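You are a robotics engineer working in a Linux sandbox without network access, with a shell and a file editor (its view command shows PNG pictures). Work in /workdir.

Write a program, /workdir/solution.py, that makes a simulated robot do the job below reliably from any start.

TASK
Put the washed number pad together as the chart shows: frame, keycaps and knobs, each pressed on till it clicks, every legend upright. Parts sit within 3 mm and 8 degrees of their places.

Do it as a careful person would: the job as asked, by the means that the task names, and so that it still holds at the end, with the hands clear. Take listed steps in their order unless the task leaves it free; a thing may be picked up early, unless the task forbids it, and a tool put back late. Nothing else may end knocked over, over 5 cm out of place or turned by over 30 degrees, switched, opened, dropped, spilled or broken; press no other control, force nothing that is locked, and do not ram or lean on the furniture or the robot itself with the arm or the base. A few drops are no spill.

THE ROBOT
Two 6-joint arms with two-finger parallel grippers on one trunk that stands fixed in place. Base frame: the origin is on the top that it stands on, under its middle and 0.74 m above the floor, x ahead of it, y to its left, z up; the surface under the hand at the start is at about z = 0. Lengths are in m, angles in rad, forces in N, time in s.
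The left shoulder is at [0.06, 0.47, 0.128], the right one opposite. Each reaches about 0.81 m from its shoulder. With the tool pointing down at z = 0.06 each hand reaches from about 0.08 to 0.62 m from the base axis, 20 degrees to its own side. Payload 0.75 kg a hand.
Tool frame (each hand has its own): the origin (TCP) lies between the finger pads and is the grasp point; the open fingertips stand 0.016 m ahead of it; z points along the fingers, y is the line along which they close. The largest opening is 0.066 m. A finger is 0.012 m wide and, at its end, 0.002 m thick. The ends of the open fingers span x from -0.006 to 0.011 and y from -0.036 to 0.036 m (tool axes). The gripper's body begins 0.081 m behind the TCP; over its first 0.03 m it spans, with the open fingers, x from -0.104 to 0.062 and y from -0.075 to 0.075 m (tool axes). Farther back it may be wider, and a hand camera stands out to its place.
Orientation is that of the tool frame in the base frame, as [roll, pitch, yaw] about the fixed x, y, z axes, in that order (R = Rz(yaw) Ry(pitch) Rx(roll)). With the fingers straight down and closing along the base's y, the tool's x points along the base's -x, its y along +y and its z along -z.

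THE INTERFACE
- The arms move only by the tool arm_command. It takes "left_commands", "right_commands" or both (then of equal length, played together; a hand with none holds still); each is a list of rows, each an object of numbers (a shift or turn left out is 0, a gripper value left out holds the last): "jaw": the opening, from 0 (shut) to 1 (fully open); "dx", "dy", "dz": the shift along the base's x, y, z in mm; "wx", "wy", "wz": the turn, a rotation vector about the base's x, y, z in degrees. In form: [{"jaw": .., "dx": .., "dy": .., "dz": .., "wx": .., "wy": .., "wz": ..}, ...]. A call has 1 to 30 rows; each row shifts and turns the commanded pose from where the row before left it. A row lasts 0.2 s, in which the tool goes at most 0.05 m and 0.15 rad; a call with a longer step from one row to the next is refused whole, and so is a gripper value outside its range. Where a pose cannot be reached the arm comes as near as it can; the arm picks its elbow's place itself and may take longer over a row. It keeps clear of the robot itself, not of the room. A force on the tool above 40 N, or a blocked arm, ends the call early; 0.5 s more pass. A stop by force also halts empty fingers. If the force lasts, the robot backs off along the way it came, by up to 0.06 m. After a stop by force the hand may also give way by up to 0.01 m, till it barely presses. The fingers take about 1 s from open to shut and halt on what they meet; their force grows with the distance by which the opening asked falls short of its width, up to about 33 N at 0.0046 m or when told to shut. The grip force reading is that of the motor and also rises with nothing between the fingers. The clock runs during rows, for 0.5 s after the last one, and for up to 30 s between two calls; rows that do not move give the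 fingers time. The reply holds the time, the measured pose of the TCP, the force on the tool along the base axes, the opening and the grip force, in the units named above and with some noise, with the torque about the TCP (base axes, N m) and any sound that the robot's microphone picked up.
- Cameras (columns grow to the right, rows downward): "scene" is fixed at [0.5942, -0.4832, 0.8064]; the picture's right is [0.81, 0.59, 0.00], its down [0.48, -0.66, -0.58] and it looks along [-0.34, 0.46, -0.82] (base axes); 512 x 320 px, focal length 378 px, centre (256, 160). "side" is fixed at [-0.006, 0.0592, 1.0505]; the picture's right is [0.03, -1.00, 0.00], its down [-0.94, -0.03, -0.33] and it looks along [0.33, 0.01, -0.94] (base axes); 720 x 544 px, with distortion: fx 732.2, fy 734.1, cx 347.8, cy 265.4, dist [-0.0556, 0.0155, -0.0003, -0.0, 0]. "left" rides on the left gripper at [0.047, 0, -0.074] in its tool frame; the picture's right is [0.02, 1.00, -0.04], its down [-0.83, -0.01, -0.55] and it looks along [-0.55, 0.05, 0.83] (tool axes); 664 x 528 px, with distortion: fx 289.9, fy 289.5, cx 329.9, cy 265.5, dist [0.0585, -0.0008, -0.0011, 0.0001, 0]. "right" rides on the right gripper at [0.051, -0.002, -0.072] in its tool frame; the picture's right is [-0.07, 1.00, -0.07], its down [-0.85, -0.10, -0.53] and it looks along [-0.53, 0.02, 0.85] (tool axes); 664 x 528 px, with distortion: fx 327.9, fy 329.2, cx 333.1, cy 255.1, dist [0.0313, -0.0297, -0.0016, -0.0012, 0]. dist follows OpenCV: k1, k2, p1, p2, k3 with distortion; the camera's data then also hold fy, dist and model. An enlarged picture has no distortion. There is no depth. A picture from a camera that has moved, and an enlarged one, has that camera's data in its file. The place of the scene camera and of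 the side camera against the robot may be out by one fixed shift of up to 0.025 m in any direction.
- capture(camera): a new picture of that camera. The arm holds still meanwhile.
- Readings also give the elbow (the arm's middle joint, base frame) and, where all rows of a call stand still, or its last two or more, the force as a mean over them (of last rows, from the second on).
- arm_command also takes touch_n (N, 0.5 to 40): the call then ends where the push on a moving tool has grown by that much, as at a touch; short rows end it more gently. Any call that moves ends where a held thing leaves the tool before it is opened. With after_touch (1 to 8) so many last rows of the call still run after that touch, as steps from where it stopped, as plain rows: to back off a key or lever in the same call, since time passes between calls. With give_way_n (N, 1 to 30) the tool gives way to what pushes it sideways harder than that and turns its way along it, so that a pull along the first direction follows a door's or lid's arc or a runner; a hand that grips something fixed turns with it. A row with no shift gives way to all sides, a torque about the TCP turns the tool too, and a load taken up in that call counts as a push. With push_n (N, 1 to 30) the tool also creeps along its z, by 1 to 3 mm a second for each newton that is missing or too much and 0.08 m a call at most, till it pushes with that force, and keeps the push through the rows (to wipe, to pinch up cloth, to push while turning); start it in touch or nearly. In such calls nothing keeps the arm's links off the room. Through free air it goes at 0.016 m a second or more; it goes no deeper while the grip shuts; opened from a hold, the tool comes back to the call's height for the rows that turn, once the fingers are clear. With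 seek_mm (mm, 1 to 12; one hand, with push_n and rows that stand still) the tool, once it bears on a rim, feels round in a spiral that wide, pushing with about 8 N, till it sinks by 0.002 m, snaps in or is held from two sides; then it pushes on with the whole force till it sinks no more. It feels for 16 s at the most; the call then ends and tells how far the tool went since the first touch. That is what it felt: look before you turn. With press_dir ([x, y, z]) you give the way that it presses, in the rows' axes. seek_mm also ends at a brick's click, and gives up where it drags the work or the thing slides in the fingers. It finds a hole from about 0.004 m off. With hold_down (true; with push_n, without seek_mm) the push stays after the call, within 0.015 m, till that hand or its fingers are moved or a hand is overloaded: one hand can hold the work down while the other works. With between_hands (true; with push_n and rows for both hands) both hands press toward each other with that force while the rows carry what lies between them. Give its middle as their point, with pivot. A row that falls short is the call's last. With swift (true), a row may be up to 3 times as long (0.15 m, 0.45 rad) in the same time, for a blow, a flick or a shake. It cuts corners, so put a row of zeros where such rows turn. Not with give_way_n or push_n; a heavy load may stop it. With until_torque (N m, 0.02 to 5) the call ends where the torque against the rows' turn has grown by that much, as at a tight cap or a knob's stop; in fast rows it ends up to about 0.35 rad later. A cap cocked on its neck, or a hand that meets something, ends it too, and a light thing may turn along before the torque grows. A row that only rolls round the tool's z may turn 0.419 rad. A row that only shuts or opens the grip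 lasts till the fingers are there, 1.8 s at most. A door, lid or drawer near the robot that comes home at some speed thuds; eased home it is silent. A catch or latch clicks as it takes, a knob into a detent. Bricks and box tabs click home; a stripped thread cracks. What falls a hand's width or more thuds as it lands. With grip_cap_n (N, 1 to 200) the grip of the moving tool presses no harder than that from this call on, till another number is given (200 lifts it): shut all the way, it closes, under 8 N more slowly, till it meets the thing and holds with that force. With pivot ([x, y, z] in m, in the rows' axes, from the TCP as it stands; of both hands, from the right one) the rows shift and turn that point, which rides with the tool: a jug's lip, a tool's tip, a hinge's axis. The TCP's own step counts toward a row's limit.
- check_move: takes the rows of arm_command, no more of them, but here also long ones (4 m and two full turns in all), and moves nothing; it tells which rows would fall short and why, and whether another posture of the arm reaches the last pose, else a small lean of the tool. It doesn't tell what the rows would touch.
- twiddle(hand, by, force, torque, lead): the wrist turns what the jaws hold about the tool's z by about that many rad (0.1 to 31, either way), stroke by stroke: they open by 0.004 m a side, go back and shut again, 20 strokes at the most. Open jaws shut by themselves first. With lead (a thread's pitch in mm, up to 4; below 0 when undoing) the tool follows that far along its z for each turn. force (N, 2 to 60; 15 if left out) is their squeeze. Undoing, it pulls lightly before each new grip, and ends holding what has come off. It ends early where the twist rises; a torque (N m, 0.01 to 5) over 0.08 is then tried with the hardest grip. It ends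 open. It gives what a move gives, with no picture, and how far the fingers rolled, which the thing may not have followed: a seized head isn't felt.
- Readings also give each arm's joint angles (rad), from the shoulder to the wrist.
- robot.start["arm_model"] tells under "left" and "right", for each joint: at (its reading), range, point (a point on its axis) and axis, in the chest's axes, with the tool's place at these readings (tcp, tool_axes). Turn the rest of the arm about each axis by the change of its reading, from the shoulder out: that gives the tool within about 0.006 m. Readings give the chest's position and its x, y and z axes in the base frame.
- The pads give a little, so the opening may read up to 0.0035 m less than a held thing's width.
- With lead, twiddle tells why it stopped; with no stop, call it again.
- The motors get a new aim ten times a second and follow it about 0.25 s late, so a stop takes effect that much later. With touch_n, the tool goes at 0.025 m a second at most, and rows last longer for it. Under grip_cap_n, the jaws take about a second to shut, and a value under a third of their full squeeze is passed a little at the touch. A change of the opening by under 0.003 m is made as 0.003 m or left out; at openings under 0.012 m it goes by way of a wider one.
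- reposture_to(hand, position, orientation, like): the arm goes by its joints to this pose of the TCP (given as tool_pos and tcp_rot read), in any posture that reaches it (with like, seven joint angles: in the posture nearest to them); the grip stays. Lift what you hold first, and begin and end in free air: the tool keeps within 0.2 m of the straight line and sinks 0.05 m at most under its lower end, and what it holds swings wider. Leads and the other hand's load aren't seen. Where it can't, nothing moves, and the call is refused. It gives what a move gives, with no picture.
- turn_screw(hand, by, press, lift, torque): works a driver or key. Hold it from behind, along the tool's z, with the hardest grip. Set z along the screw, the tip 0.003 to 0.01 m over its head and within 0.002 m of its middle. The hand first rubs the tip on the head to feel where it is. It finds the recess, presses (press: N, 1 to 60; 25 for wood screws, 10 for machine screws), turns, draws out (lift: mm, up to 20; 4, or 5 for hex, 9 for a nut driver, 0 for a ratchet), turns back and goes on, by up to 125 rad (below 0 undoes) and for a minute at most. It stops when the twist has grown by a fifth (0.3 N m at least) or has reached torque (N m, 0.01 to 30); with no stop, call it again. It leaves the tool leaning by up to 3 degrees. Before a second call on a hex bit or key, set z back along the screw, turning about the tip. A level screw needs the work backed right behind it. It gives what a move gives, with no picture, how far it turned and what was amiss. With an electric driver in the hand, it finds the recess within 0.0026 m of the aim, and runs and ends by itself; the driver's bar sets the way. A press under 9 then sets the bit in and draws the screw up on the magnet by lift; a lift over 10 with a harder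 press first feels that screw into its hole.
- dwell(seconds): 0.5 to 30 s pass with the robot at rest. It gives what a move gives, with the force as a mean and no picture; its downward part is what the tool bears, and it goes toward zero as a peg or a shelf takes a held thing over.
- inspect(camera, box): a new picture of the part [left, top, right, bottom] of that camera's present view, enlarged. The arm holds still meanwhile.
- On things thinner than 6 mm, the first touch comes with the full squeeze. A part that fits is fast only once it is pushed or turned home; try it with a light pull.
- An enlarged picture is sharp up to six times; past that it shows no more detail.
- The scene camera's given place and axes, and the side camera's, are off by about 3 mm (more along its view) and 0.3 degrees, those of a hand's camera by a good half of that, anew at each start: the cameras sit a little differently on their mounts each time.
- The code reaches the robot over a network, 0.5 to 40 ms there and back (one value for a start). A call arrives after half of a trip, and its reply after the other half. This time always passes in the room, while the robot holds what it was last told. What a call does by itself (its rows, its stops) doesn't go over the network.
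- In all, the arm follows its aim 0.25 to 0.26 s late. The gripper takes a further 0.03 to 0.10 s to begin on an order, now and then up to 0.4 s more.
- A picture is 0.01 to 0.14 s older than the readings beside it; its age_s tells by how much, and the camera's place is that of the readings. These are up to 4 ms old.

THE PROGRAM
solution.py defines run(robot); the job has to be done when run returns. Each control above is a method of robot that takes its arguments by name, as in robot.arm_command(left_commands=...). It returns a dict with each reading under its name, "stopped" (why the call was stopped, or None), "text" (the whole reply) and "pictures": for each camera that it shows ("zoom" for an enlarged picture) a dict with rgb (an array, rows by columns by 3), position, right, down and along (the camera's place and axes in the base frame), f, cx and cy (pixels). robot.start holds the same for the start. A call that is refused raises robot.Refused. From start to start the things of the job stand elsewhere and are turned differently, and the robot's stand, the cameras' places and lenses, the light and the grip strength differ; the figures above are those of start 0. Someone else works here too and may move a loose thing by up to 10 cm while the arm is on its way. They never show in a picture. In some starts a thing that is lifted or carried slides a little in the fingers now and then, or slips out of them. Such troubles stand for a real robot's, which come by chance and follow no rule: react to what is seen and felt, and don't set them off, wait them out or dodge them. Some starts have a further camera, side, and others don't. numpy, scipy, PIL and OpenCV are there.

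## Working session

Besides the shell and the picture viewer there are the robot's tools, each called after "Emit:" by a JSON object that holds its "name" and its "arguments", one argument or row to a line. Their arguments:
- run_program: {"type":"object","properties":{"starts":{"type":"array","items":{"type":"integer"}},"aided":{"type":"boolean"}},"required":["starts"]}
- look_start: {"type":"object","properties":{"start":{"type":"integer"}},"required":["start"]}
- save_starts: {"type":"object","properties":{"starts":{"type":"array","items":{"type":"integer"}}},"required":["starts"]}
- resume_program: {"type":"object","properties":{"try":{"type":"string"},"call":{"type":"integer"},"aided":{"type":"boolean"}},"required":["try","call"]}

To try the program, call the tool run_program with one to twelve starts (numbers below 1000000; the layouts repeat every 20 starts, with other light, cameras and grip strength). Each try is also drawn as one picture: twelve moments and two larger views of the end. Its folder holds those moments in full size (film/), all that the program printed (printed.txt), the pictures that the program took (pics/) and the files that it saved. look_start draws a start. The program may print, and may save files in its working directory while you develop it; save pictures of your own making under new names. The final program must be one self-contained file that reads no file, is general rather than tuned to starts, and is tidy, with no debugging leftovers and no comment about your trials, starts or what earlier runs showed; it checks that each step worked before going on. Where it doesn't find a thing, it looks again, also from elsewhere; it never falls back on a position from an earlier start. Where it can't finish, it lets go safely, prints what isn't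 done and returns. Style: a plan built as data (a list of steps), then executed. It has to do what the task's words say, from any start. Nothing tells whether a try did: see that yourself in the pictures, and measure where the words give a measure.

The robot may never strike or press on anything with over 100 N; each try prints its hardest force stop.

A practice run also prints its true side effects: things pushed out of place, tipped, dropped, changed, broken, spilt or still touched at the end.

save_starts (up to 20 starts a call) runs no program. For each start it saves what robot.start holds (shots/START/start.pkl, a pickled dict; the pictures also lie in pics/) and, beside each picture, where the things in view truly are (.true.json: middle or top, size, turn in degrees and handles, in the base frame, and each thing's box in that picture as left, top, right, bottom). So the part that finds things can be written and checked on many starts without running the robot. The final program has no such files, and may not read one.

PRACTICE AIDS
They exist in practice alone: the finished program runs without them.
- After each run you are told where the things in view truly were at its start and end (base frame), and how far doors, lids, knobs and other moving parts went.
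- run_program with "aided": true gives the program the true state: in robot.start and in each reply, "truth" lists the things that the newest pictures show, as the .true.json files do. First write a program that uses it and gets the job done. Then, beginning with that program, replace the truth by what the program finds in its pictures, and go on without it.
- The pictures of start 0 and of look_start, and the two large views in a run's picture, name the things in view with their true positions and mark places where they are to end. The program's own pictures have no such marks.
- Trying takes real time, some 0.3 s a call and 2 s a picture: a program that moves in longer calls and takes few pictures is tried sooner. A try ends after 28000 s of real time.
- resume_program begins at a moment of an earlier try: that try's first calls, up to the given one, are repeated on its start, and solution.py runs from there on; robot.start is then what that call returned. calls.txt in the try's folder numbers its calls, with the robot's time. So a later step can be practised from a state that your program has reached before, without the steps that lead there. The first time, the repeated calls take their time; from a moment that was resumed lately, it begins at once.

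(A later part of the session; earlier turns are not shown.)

View /workdir/v/side0.png

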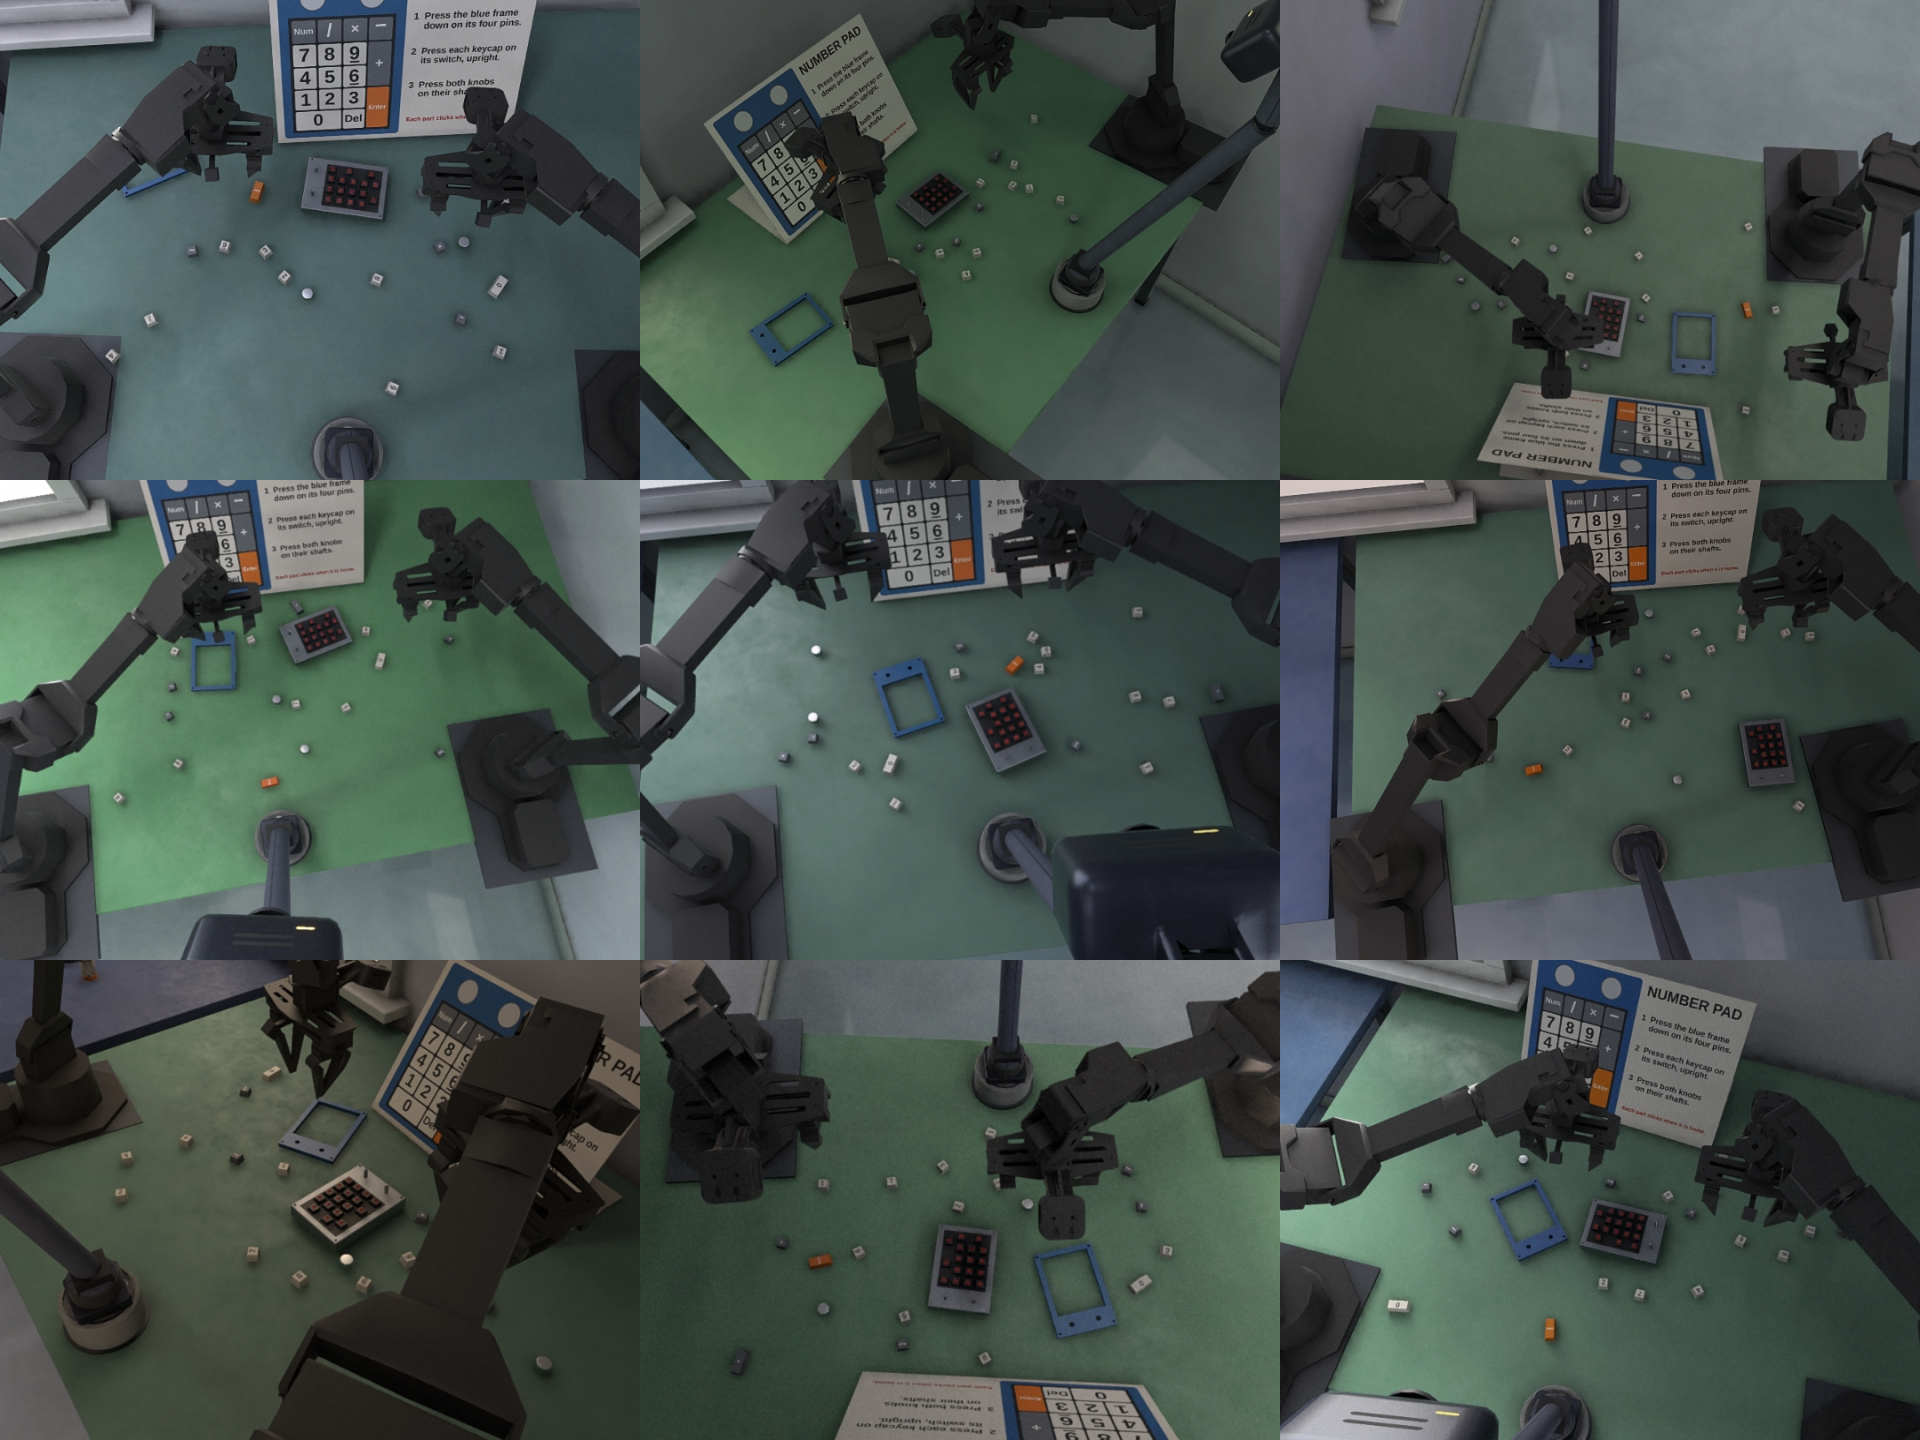

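View /workdir/v/side1.png

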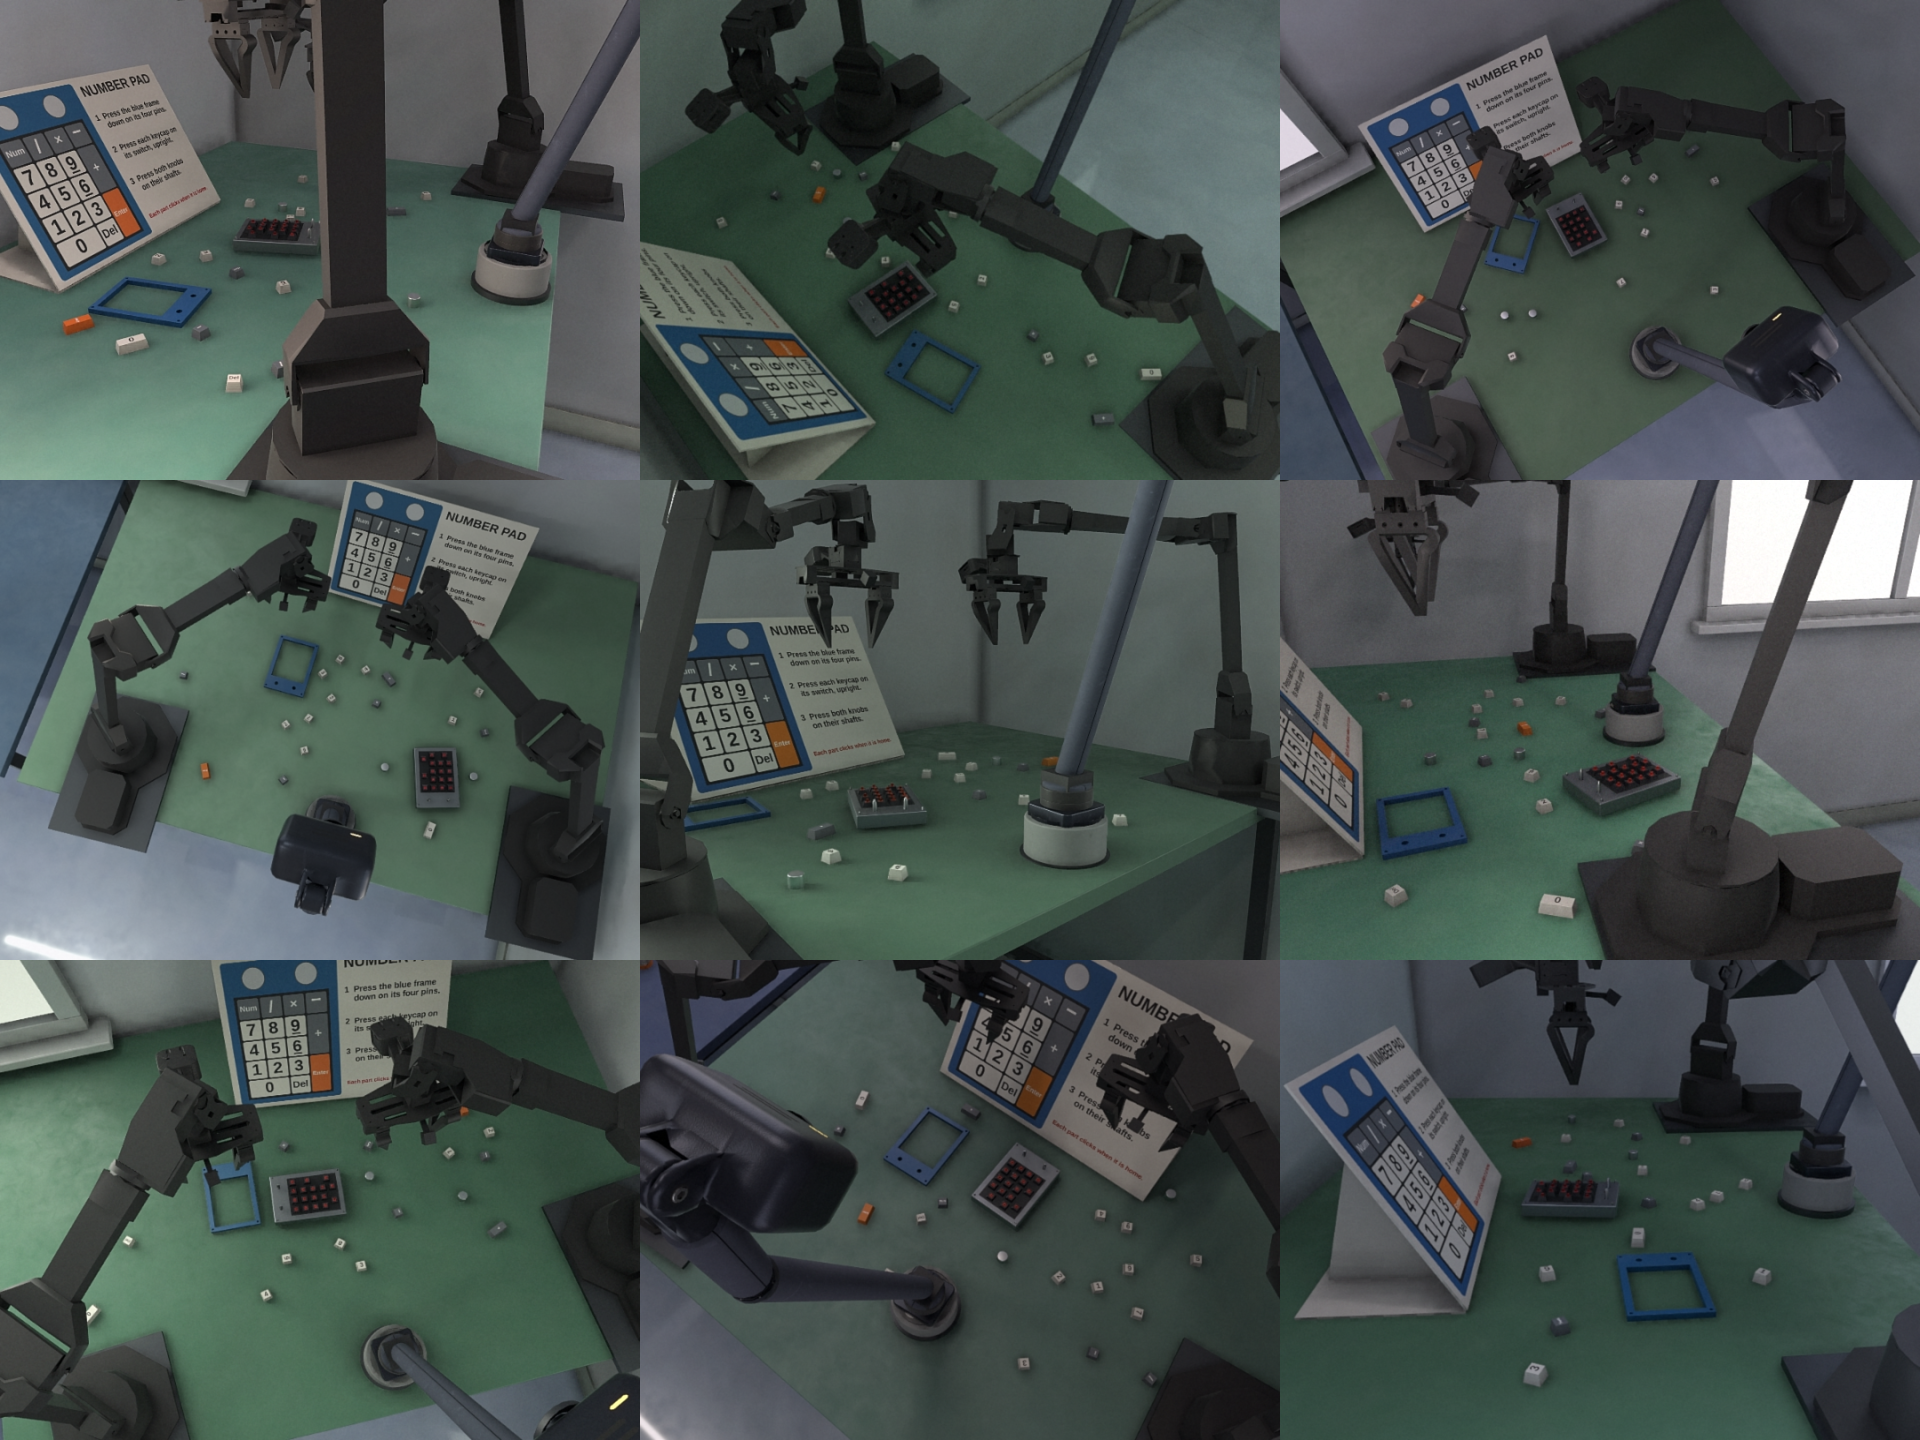

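View /workdir/v/scene.png

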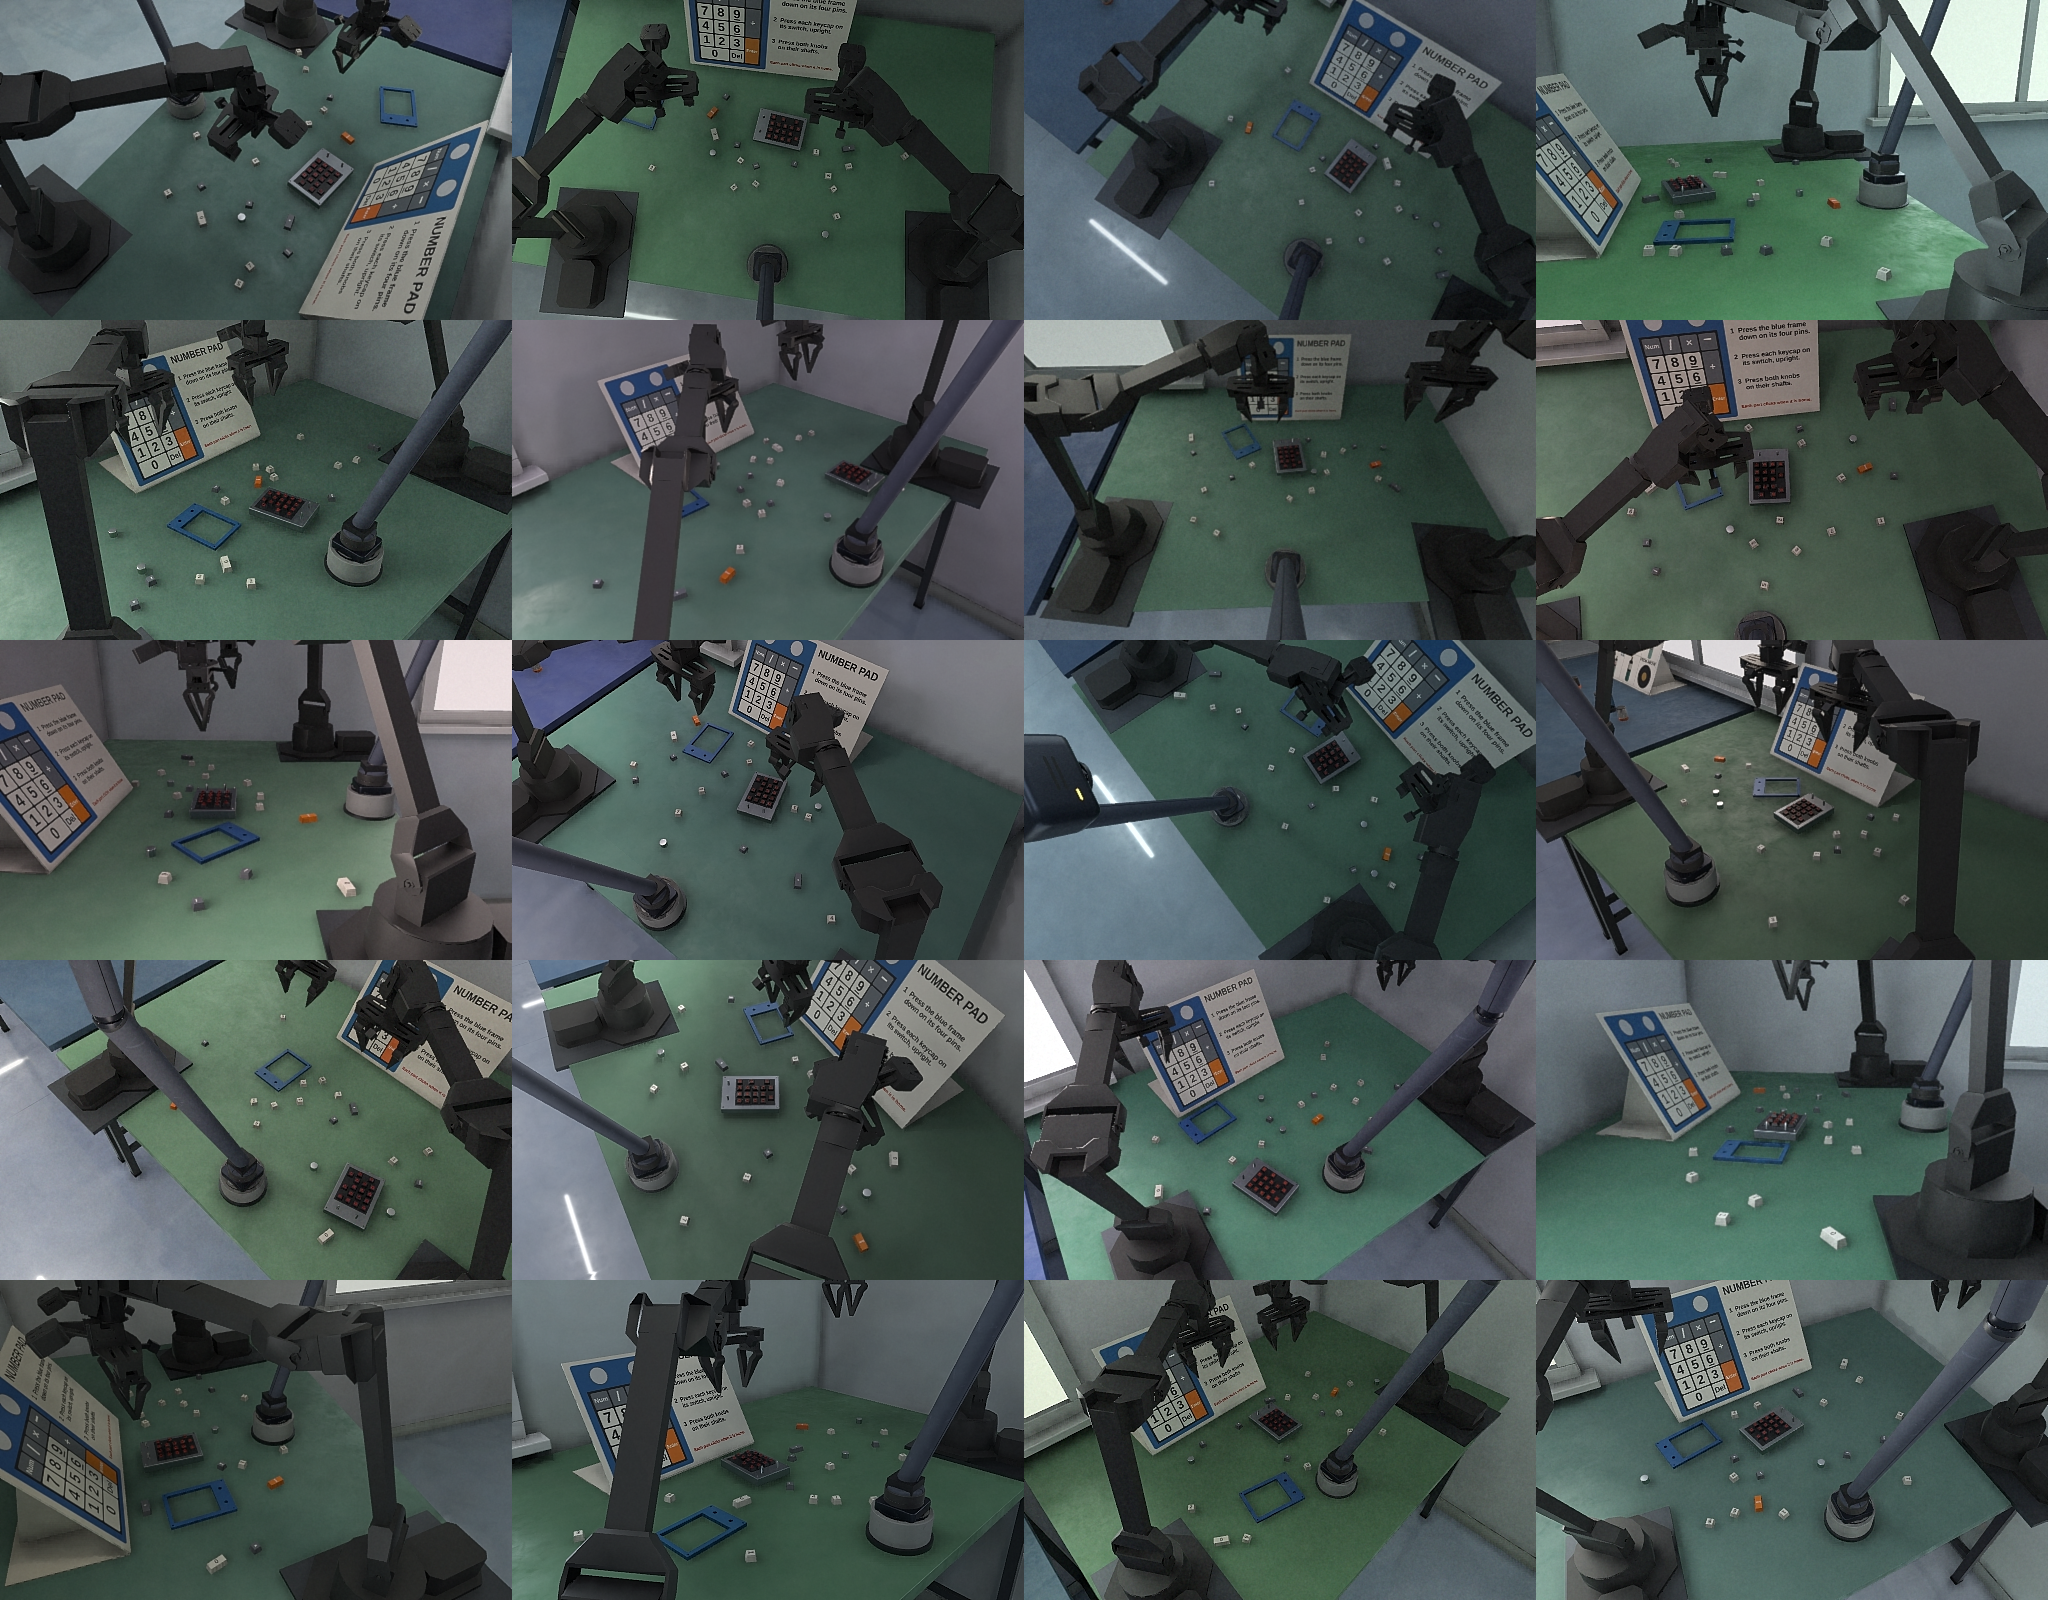

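```bash
cd /workdir; cat > solution.py <<'EOF'
import numpy as np, pickle, time, os, cv2
from scipy.spatial.transform import Rotation as Rot
LOG=[]
def run(robot):
    print(os.getcwd(), os.listdir('.'))
    print([a for a in dir(robot) if not a.startswith('_')])
    st=robot.start
    print(st.get('truth'))
    cmd={h:[np.array(st[h+'_tool_pos']),Rot.from_euler('xyz',st[h+'_tcp_rot'])] for h in ('left','right')}
    def call(name,**k):
        t=time.time()
        r=getattr(robot,name)(**k)
        print('--',name,'real',round(time.time()-t,2),list(r.get('pictures',{})), {c:p['rgb'].shape for c,p in r.get('pictures',{}).items()})
        print(r['text'])
        print([k for k in r])
        if 'truth' in r: print([t['name'] for t in r['truth']] if isinstance(r['truth'],list) else r['truth'])
        LOG.append((name,k,r))
        return r
    def move(h,p,R,jaw=None,hold=0):
        p=np.array(p); d=p-cmd[h][0]; w=(R*cmd[h][1].inv()).as_rotvec()
        n=int(max(1,np.ceil(np.linalg.norm(d)/0.04),np.ceil(np.linalg.norm(w)/0.13)))
        row=dict(zip(('dx','dy','dz','wx','wy','wz'),[float(v) for v in list(d/n*1000)+list(np.degrees(w)/n)]))
        if jaw is not None: row['jaw']=jaw
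        r=call('arm_command',**{h+'_commands':[row]*n+[{'dx':0}]*hold})
        cmd[h]=[p,R]
        print('cmd',p,'err',np.array(r[h+'_tool_pos'])-p)
        return r
    def down(yaw,tilt=0): return Rot.from_euler('z',yaw,degrees=True)*Rot.from_euler('y',tilt,degrees=True)*Rot.from_euler('xyz',[np.pi,0,np.pi])
    move('left',[0.33,0.33,0.22],down(0))
    move('right',[0.40,0.0,0.14],down(0))
    call('capture',camera='right')
    call('inspect',camera='right',box=[200,100,460,330])
    move('right',[0.40,0.0,0.10],down(0,30))
    call('capture',camera='right')
    move('right',[0.43,0.0,0.075],down(0,0),jaw=0.28)
    call('capture',camera='right')
    call('inspect',camera='right',box=[0,0,664,528])
    call('inspect',camera='right',box=[166,132,498,396])
    call('inspect',camera='right',box=[280,150,390,240])
    call('inspect',camera='side',box=[320,160,460,270])
    call('inspect',camera='scene',box=[280,130,365,215])
    move('right',[0.35,-0.15,0.12],down(0,0),jaw=1)
    move('right',[0.35,-0.15,0.06],down(0,0),jaw=1)
    call('capture',camera='right')
    call('inspect',camera='right',box=[166,60,498,324])
    call('inspect',camera='side',box=[320,160,460,270])
    call('inspect',camera='scene',box=[280,130,365,215])
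    move('left',[0.48,0.345,0.12],down(0))
    call('capture',camera='left')
    call('inspect',camera='left',box=[100,0,564,370])
    call('check_move',left_commands=[{'dx':-300,'dy':-600}])
    call('dwell',seconds=1)
    pickle.dump(LOG,open('log.pkl','wb'))
EOF
```

```text
(no output)
```

Emit:
{"name": "run_program", "arguments": {
  "starts": [0],
  "aided": true
}}

```text
start 0: the program ran to its end; ended at 11 s after 24 calls; force stops 0; side effects: none; picture: runs/002_start0/film.png
truly, at the start (base frame, m): number pad middle [0.43, 0.009, 0.019], turned -7.0 degrees; top frame middle [0.482, 0.345, 0.004], turned -153.0 degrees; num lock keycap middle [0.47, -0.195, 0.006], turned -10.0 degrees; divide keycap middle [0.313, 0.26, 0.006], turned 16.0 degrees; times keycap middle [0.332, -0.15, 0.006], turned -154.0 degrees; minus keycap middle [0.211, -0.18, 0.006], turned 72.0 degrees; seven keycap middle [0.422, -0.269, 0.006], turned -101.0 degrees; eight keycap middle [0.274, -0.046, 0.006], turned 155.0 degrees; nine keycap middle [0.323, 0.206, 0.006], turned 76.0 degrees; plus keycap middle [0.432, -0.133, 0.006], turned -164.0 degrees; four keycap middle [0.135, 0.372, 0.006], turned -36.0 degrees; five keycap middle [0.426, -0.311, 0.006], turned 9.0 degrees; six keycap middle [0.099, -0.069, 0.006], turned 157.0 degrees; one keycap middle [0.16, -0.241, 0.006], turned -111.0 degrees; two keycap middle [0.273, 0.105, 0.006], turned -130.0 degrees; three keycap middle [0.316, 0.139, 0.006], turned 134.0 degrees
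truly, at the end (base frame, m): number pad middle [0.43, 0.009, 0.019], turned -7.0 degrees; top frame middle [0.482, 0.345, 0.004], turned -153.0 degrees; num lock keycap middle [0.47, -0.195, 0.006], turned -10.0 degrees; divide keycap middle [0.313, 0.26, 0.006], turned 16.0 degrees; times keycap middle [0.332, -0.15, 0.006], turned -154.0 degrees; minus keycap middle [0.211, -0.18, 0.006], turned 72.0 degrees; seven keycap middle [0.422, -0.269, 0.006], turned -101.0 degrees; eight keycap middle [0.274, -0.046, 0.006], turned 155.0 degrees; nine keycap middle [0.323, 0.206, 0.006], turned 76.0 degrees; plus keycap middle [0.432, -0.133, 0.006], turned -164.0 degrees; four keycap middle [0.135, 0.372, 0.006], turned -36.0 degrees; five keycap middle [0.426, -0.311, 0.006], turned 9.0 degrees; six keycap middle [0.099, -0.069, 0.006], turned 157.0 degrees; one keycap middle [0.16, -0.241, 0.006], turned -111.0 degrees; two keycap middle [0.273, 0.105, 0.006], turned -130.0 degrees; three keycap middle [0.316, 0.139, 0.006], turned 134.0 degrees
cap', 'four keycap', 'five keycap', 'six keycap', 'one keycap', 'two keycap', 'three keycap']
-- inspect real 0.4 ['zoom'] {'zoom': (524, 664, 3)}
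1.46 times; it has an f, cx and cy of its own
['stopped', 'text', '1.46 times; it has an f, cx and cy of its own', 'truth', 'pictures']
['number pad', 'top frame', 'num lock keycap', 'divide keycap', 'times keycap', 'minus keycap', 'seven keycap', 'eight keycap', 'nine keycap', 'plus keycap', 'four keycap', 'five keycap', 'six keycap', 'one keycap', 'two keycap', 'three keycap']
-- check_move real 0.09 [] {}
left hand would fall short: row 1 (row 1: the arm would meet the other arm; short by 0.23 m and 0.0 rad; no clear posture reaches the last pose from here)
['stopped', 'text', 'left hand would fall short', 'truth', 'pictures']
['number pad', 'top frame', 'num lock keycap', 'divide keycap', 'times keycap', 'minus keycap', 'seven keycap', 'eight keycap', 'nine keycap', 'plus keycap', 'four keycap', 'five keycap', 'six keycap', 'one keycap', 'two keycap', 'three keycap']
-- dwell real 0.59 [] {}
t: 10.9
left_tool_pos: [0.4741, 0.3448, 0.1222]
left_tcp_rot: [-3.133, -0.005, -3.14]
left_wrist_force: [-13.8, 3.9, -2.0]
left_mean force: [-13.41, 3.43, -2.17]
left_moment: [0.11, 0.19, -0.02]
left_finger_gap: 0.066
left_gripper_force: 0.0
left_joint angles: [0.29, 0.291, 0.0, 1.536, 0.01, 1.318, 0.288]
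left_elbow: [0.197, 0.429, 0.398]
right_tool_pos: [0.3439, -0.1615, 0.1092]
right_tcp_rot: [3.131, 0.513, 3.14]
right_wrist_force: [1.6, 3.0, 5.3]
right_mean force: [1.71, 2.68, 5.39]
right_moment: [-0.23, 0.16, -0.14]
right_finger_gap: 0.0656
right_gripper_force: 0.0
right_joint angles: [1.026, 0.108, 0.0, 1.936, -0.562, 0.888, 1.339]
right_elbow: [0.1079, -0.3919, 0.4199]
chest position: [0.0001, 0.0, 0.128]
chest axes: [[1.0, 0.0, 0.0], [0.0, 1.0, 0.0], [0.0, 0.0, 1.0]]
['stopped', 'text', 't', 'left_tool_pos', 'left_tcp_rot', 'left_wrist_force', 'left_mean force', 'left_moment', 'left_finger_gap', 'left_gripper_force', 'left_joint angles', 'left_elbow', 'right_tool_pos', 'right_tcp_rot', 'right_wrist_force', 'right_mean force', 'right_moment', 'right_finger_gap', 'right_gripper_force', 'right_joint angles', 'right_elbow', 'chest position', 'chest axes', 'truth', 'pictures']
['number pad', 'top frame', 'num lock keycap', 'divide keycap', 'times keycap', 'minus keycap', 'seven keycap', 'eight keycap', 'nine keycap', 'plus keycap', 'four keycap', 'five keycap', 'six keycap', 'one keycap', 'two keycap', 'three keycap']
```

```bash
cd /workdir; ls -R runs | head -70; grep -v "^\['" runs/002_start0/printed.txt | cut -c1-400 | grep -v "chest\|elbow" | head -170; cat runs/002_start0/calls.txt | cut -c1-200
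```

```text
runs:
002_start0

runs/002_start0:
calls.txt
film
film.png
log.pkl
pics
printed.txt
solution.py

runs/002_start0/film:
00_0s.png
01_0s.png
02_5s.png
03_5s.png
04_5s.png
05_5s.png
06_11s.png
07_11s.png
08_11s.png
09_11s.png
10_11s.png
11_11s.png

runs/002_start0/pics:
000_left.json
000_left.png
000_right.json
000_right.png
000_scene.json
000_scene.png
000_side.json
000_side.png
003_right.json
003_right.png
004_zoom.json
004_zoom.png
006_right.json
006_right.png
009_right.json
009_right.png
010_zoom.json
010_zoom.png
011_zoom.json
011_zoom.png
012_zoom.json
012_zoom.png
013_zoom.json
013_zoom.png
014_zoom.json
014_zoom.png
017_right.json
017_right.png
018_zoom.json
018_zoom.png
019_zoom.json
019_zoom.png
020_zoom.json
020_zoom.png
022_left.json
022_left.png
023_zoom.json
023_zoom.png
/workdir/runs/002_start0 ['.link', 'solution.py', 'printed.txt', 'pics']
[{'name': 'number pad', 'centre': [0.43, 0.009, 0.019], 'size': [0.097, 0.138, 0.038], 'yaw': -7.0, 'tilt': 0, 'foot_top_z': [0.0, 0.038]}, {'name': 'top frame', 'centre': [0.482, 0.345, 0.004], 'size': [0.097, 0.138, 0.008], 'yaw': -153.0, 'tilt': 0, 'foot_top_z': [0.0, 0.008]}, {'name': 'num lock keycap', 'centre': [0.47, -0.195, 0.006], 'size': [0.018, 0.018, 0.012], 'yaw': -10.0, 'tilt': 0, 'f
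-- arm_command real 0.61 [] {}
t: 1.4
left_tool_pos: [0.3305, 0.328, 0.2215]
left_tcp_rot: [-3.14, -0.009, -3.142]
left_wrist_force: [8.9, -6.0, 5.7]
left_moment: [0.18, 0.22, 0.03]
left_finger_gap: 0.066
left_gripper_force: 0.0
left_joint angles: [0.48, -0.173, 0.0, 1.785, 0.005, 1.536, 0.48]
right_tool_pos: [0.3228, -0.1463, 0.2175]
right_tcp_rot: [-3.129, -0.009, 3.142]
right_wrist_force: [-1.6, -2.2, -2.0]
right_moment: [0.12, -0.22, -0.03]
right_finger_gap: 0.066
right_gripper_force: 0.1
right_joint angles: [0.89, 0.206, 0.0, 1.339, 0.0, 1.611, 0.888]
left joints allow a turn about the tool's z of: [3.491, -2.443]
cmd [0.33 0.33 0.22] err [ 0.0005 -0.002   0.0015]
-- arm_command real 0.69 [] {}
t: 2.9
left_tool_pos: [0.3298, 0.3295, 0.2211]
left_tcp_rot: [-3.14, -0.011, -3.14]
left_wrist_force: [9.6, -5.8, 6.2]
left_moment: [0.24, 0.26, 0.01]
left_finger_gap: 0.066
left_gripper_force: 0.2
left_joint angles: [0.476, -0.176, 0.0, 1.791, 0.007, 1.536, 0.478]
right_tool_pos: [0.3947, -0.0128, 0.143]
right_tcp_rot: [-3.141, 0.002, 3.14]
right_wrist_force: [-4.4, -7.1, -1.2]
right_moment: [0.19, -0.15, 0.03]
right_finger_gap: 0.066
right_gripper_force: 0.0
right_joint angles: [0.939, 0.988, 0.0, 0.244, 0.0, 1.908, 0.939]
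right hand out of reach, approached as far as the arm can: row 5 (row 5: the arm is stretched; short by 0.014 m and 0.0 rad)
right joints allow a turn about the tool's z of: [2.094, -4.014]
cmd [0.4  0.   0.14] err [-0.0053 -0.0128  0.003 ]
-- capture real 0.58 ['right'] {'right': (528, 664, 3)}
taken
-- inspect real 0.47 ['zoom'] {'zoom': (524, 664, 3)}
2.30 times; it has an f, cx and cy of its own
-- arm_command real 0.38 [] {}
t: 3.8
left_tool_pos: [0.3298, 0.3295, 0.2211]
left_tcp_rot: [-3.14, -0.009, -3.14]
left_wrist_force: [10.1, -6.6, 4.5]
left_moment: [0.22, 0.24, 0.01]
left_finger_gap: 0.066
left_gripper_force: 0.0
left_joint angles: [0.476, -0.176, 0.0, 1.791, 0.007, 1.536, 0.478]
right_tool_pos: [0.3918, -0.012, 0.1374]
right_tcp_rot: [-3.138, -0.019, -3.138]
right_wrist_force: [-6.4, -7.2, 0.2]
right_moment: [0.18, -0.23, 0.0]
right_finger_gap: 0.066
right_gripper_force: 0.1
right_joint angles: [0.939, 0.995, 0.0, 0.253, 0.014, 1.908, 0.941]
right hand out of reach, approached as far as the arm can: row 1 (row 1: the arm is stretched; short by 0.006 m and 0.087 rad)
right joints allow a turn about the tool's z of: [2.094, -4.014]
cmd [0.4 0.  0.1] err [-0.0082 -0.012   0.0374]
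-- capture real 0.5 ['right'] {'right': (528, 664, 3)}
taken
-- arm_command real 0.65 [] {}
t: 5.3
left_tool_pos: [0.3298, 0.3295, 0.2211]
left_tcp_rot: [-3.14, -0.009, -3.14]
left_wrist_force: [9.1, -6.1, 5.8]
left_moment: [0.21, 0.23, 0.02]
left_finger_gap: 0.066
left_gripper_force: 0.1
left_joint angles: [0.476, -0.176, 0.0, 1.791, 0.007, 1.536, 0.478]
right_tool_pos: [0.4212, -0.0139, 0.097]
right_tcp_rot: [-3.11, 0.478, -3.119]
right_wrist_force: [11.9, 20.3, -0.5]
right_moment: [-0.15, 0.17, -0.06]
right_finger_gap: 0.0183
right_gripper_force: 0.1
right_joint angles: [1.042, 0.689, 0.0, 1.04, -0.452, 1.211, 1.143]
right joints allow a turn about the tool's z of: [1.745, -4.189]
cmd [0.43  0.    0.075] err [-0.0088 -0.0139  0.022 ]
-- capture real 0.59 ['right'] {'right': (528, 664, 3)}
taken
-- inspect real 0.44 ['zoom'] {'zoom': (524, 664, 3)}
0.95 times; it has an f, cx and cy of its own
-- inspect real 0.44 ['zoom'] {'zoom': (524, 664, 3)}
2.00 times; it has an f, cx and cy of its own
-- inspect real 0.42 ['zoom'] {'zoom': (524, 664, 3)}
5.86 times; it has an f, cx and cy of its own
-- inspect real 0.46 ['zoom'] {'zoom': (546, 720, 3)}
4.97 times; it has an f, cx and cy of its own
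-- inspect real 0.23 ['zoom'] {'zoom': (320, 512, 3)}
3.76 times; it has an f, cx and cy of its own
-- arm_command real 0.75 [] {}
t: 6.9
left_tool_pos: [0.3298, 0.3294, 0.2211]
left_tcp_rot: [-3.14, -0.009, -3.14]
left_wrist_force: [9.4, -5.6, 5.5]
left_moment: [0.23, 0.22, 0.0]
left_finger_gap: 0.066
left_gripper_force: 0.1
left_joint angles: [0.476, -0.176, 0.0, 1.791, 0.007, 1.536, 0.478]
right_tool_pos: [0.3445, -0.1584, 0.1567]
right_tcp_rot: [-3.129, 0.497, -3.131]
right_wrist_force: [5.1, 12.2, 1.8]
right_moment: [-0.16, 0.17, -0.17]
right_finger_gap: 0.0656
right_gripper_force: 0.0
right_joint angles: [1.026, 0.07, 0.0, 1.808, -0.494, 1.054, 1.222]
right joints allow a turn about the tool's z of: [1.745, -4.189]
cmd [ 0.35 -0.15  0.12] err [-0.0055 -0.0084  0.0367]
-- arm_command real 0.44 [] {}
t: 7.8
left_tool_pos: [0.3298, 0.3294, 0.2211]
left_tcp_rot: [-3.14, -0.009, -3.14]
left_wrist_force: [10.5, -6.5, 5.5]
left_moment: [0.17, 0.24, 0.02]
left_finger_gap: 0.066
left_gripper_force: 0.1
left_joint angles: [0.476, -0.176, 0.0, 1.791, 0.007, 1.536, 0.478]
right_tool_pos: [0.3442, -0.1609, 0.1107]
right_tcp_rot: [3.129, 0.513, 3.138]
right_wrist_force: [1.4, 2.9, 5.4]
right_moment: [-0.15, 0.15, -0.14]
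right_finger_gap: 0.0656
right_gripper_force: 0.0
right_joint angles: [1.026, 0.108, 0.0, 1.93, -0.559, 0.892, 1.335]
right joints allow a turn about the tool's z of: [1.571, -4.363]
cmd [ 0.35 -0.15  0.06] err [-0.0058 -0.0109  0.0507]
-- capture real 0.61 ['right'] {'right': (528, 664, 3)}
taken
-- inspect real 0.42 ['zoom'] {'zoom': (524, 664, 3)}
2.01 times; it has an f, cx and cy of its own
-- inspect real 0.47 ['zoom'] {'zoom': (546, 720, 3)}
4.97 times; it has an f, cx and cy of its own
-- inspect real 0.2 ['zoom'] {'zoom': (320, 512, 3)}
3.76 times; it has an f, cx and cy of its own
-- arm_command real 0.65 [] {}
t: 9.3
left_tool_pos: [0.4725, 0.3446, 0.1228]
left_tcp_rot: [-3.135, -0.007, -3.14]
left_wrist_force: [-13.8, 4.1, -2.2]
left_moment: [0.14, 0.3, 0.01]
left_finger_gap: 0.066
left_gripper_force: 0.1
left_joint angles: [0.29, 0.286, 0.0, 1.541, 0.009, 1.318, 0.288]
right_tool_pos: [0.3439, -0.1615, 0.1092]
right_tcp_rot: [3.131, 0.513, 3.14]
right_wrist_force: [1.3, 2.2, 5.7]
right_moment: [-0.17, 0.16, -0.19]
right_finger_gap: 0.0656
right_gripper_force: 0.1
right_joint angles: [1.026, 0.108, 0.0, 1.936, -0.562, 0.888, 1.339]
left joints allow a turn about the tool's z of: [3.316, -2.618]
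cmd [0.48  0.345 0.12 ] err [-0.0075 -0.0004  0.0028]
-- capture real 0.5 ['left'] {'left': (528, 664, 3)}
taken
-- inspect real 0.4 ['zoom'] {'zoom': (524, 664, 3)}
1.46 times; it has an f, cx and cy of its own
-- check_move real 0.09 [] {}
left hand would fall short: row 1 (row 1: the arm would meet the other arm; short by 0.23 m and 0.0 rad; no clear posture reaches the last pose from here)
-- dwell real 0.59 [] {}
t: 10.9
left_tool_pos: [0.4741, 0.3448, 0.1222]
left_tcp_rot: [-3.133, -0.005, -3.14]
left_wrist_force: [-13.8, 3.9, -2.0]
left_mean force: [-13.41, 3.43, -2.17]
left_moment: [0.11, 0.19, -0.02]
left_finger_gap: 0.066
1 1.4 s arm_command
2 2.9 s arm_command
3 2.9 s capture
4 3.0 s inspect
5 3.8 s arm_command
6 3.8 s capture
7 5.3 s arm_command
8 5.3 s capture
9 5.3 s inspect
10 5.3 s inspect
11 5.3 s inspect
12 5.3 s inspect
13 5.4 s inspect
14 6.9 s arm_command
15 7.8 s arm_command
16 7.8 s capture
17 7.8 s inspect
18 7.8 s inspect
19 7.8 s inspect
20 9.3 s arm_command
21 9.3 s capture
22 9.4 s inspect
23 9.4 s check_move
24 10.9 s dwell
```

View /workdir/runs/002_start0/film.png

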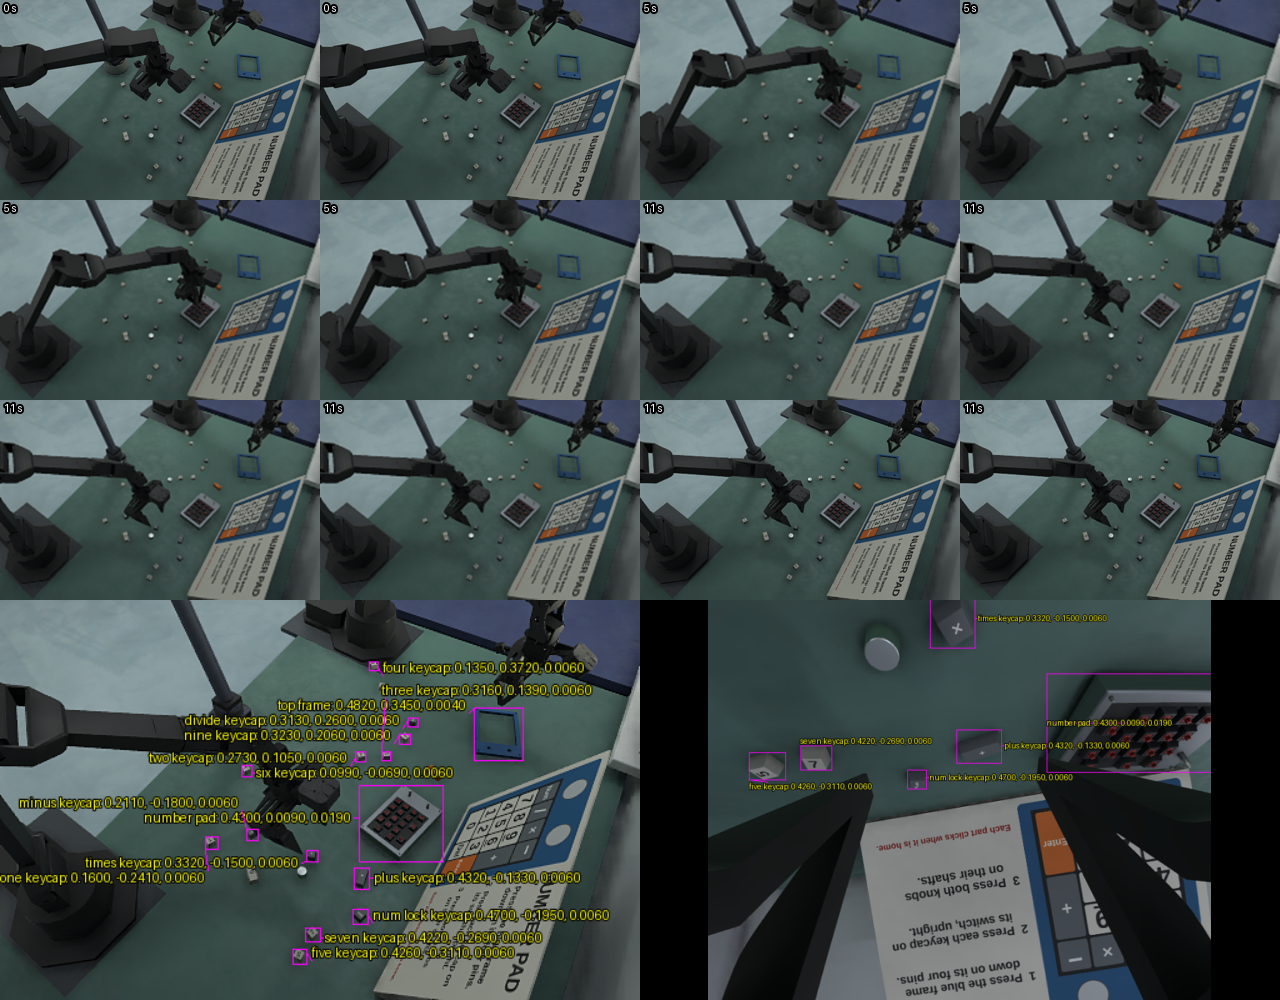

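```bash
cd /workdir; cat > mont.py <<'EOF'
import cv2,sys,numpy as np
def mont(ims,cols,out,w=664,h=528):
    L=[]
    for i in ims:
        im=cv2.imread(i) if isinstance(i,str) else i
        if im.ndim==2: im=cv2.cvtColor(im,cv2.COLOR_GRAY2BGR)
        s=min(w/im.shape[1],h/im.shape[0]); im=cv2.resize(im,None,fx=s,fy=s,interpolation=cv2.INTER_AREA if s<1 else cv2.INTER_CUBIC)
        c=np.zeros((h,w,3),np.uint8); c[:im.shape[0],:im.shape[1]]=im[:h,:w]
        if isinstance(i,str): cv2.putText(c,i.split('/')[-1][:-4],(3,14),0,0.5,(0,255,255),1)
        L.append(c)
    while len(L)%cols: L.append(np.zeros((h,w,3),np.uint8))
    cv2.imwrite(out,np.vstack([np.hstack(L[i:i+cols]) for i in range(0,len(L),cols)]))
if __name__=='__main__':
    w=int(sys.argv[2]); mont(sys.argv[3:],int(sys.argv[1]),'v/m.png',w,int(w*528/664))
EOF
cd runs/002_start0/pics; cd /workdir; P=runs/002_start0/pics; python3 mont.py 3 664 $P/003_right.png $P/004_zoom.png $P/009_right.png $P/011_zoom.png $P/019_zoom.png $P/023_zoom.png; cat $P/004_zoom.json $P/003_right.json
```

```text
{"position": [0.3437, -0.0145, 0.2144], "right": [0.0739, 0.9949, 0.0676], "down": [0.8453, -0.0985, 0.5251], "along": [0.5291, 0.0183, -0.8483], "f": 753.4, "cx": 338.4, "cy": 352.2, "age_s": 0.105}{"position": [0.3437, -0.0145, 0.2146], "right": [0.0739, 0.9949, 0.0679], "down": [0.8452, -0.0986, 0.5253], "along": [0.5293, 0.0186, -0.8482], "f": 327.9, "cx": 333.1, "cy": 255.1, "fy": 329.2, "dist": [0.0313, -0.0297, -0.0016, -0.0012, 0], "model": "radial", "age_s": 0.118}
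```

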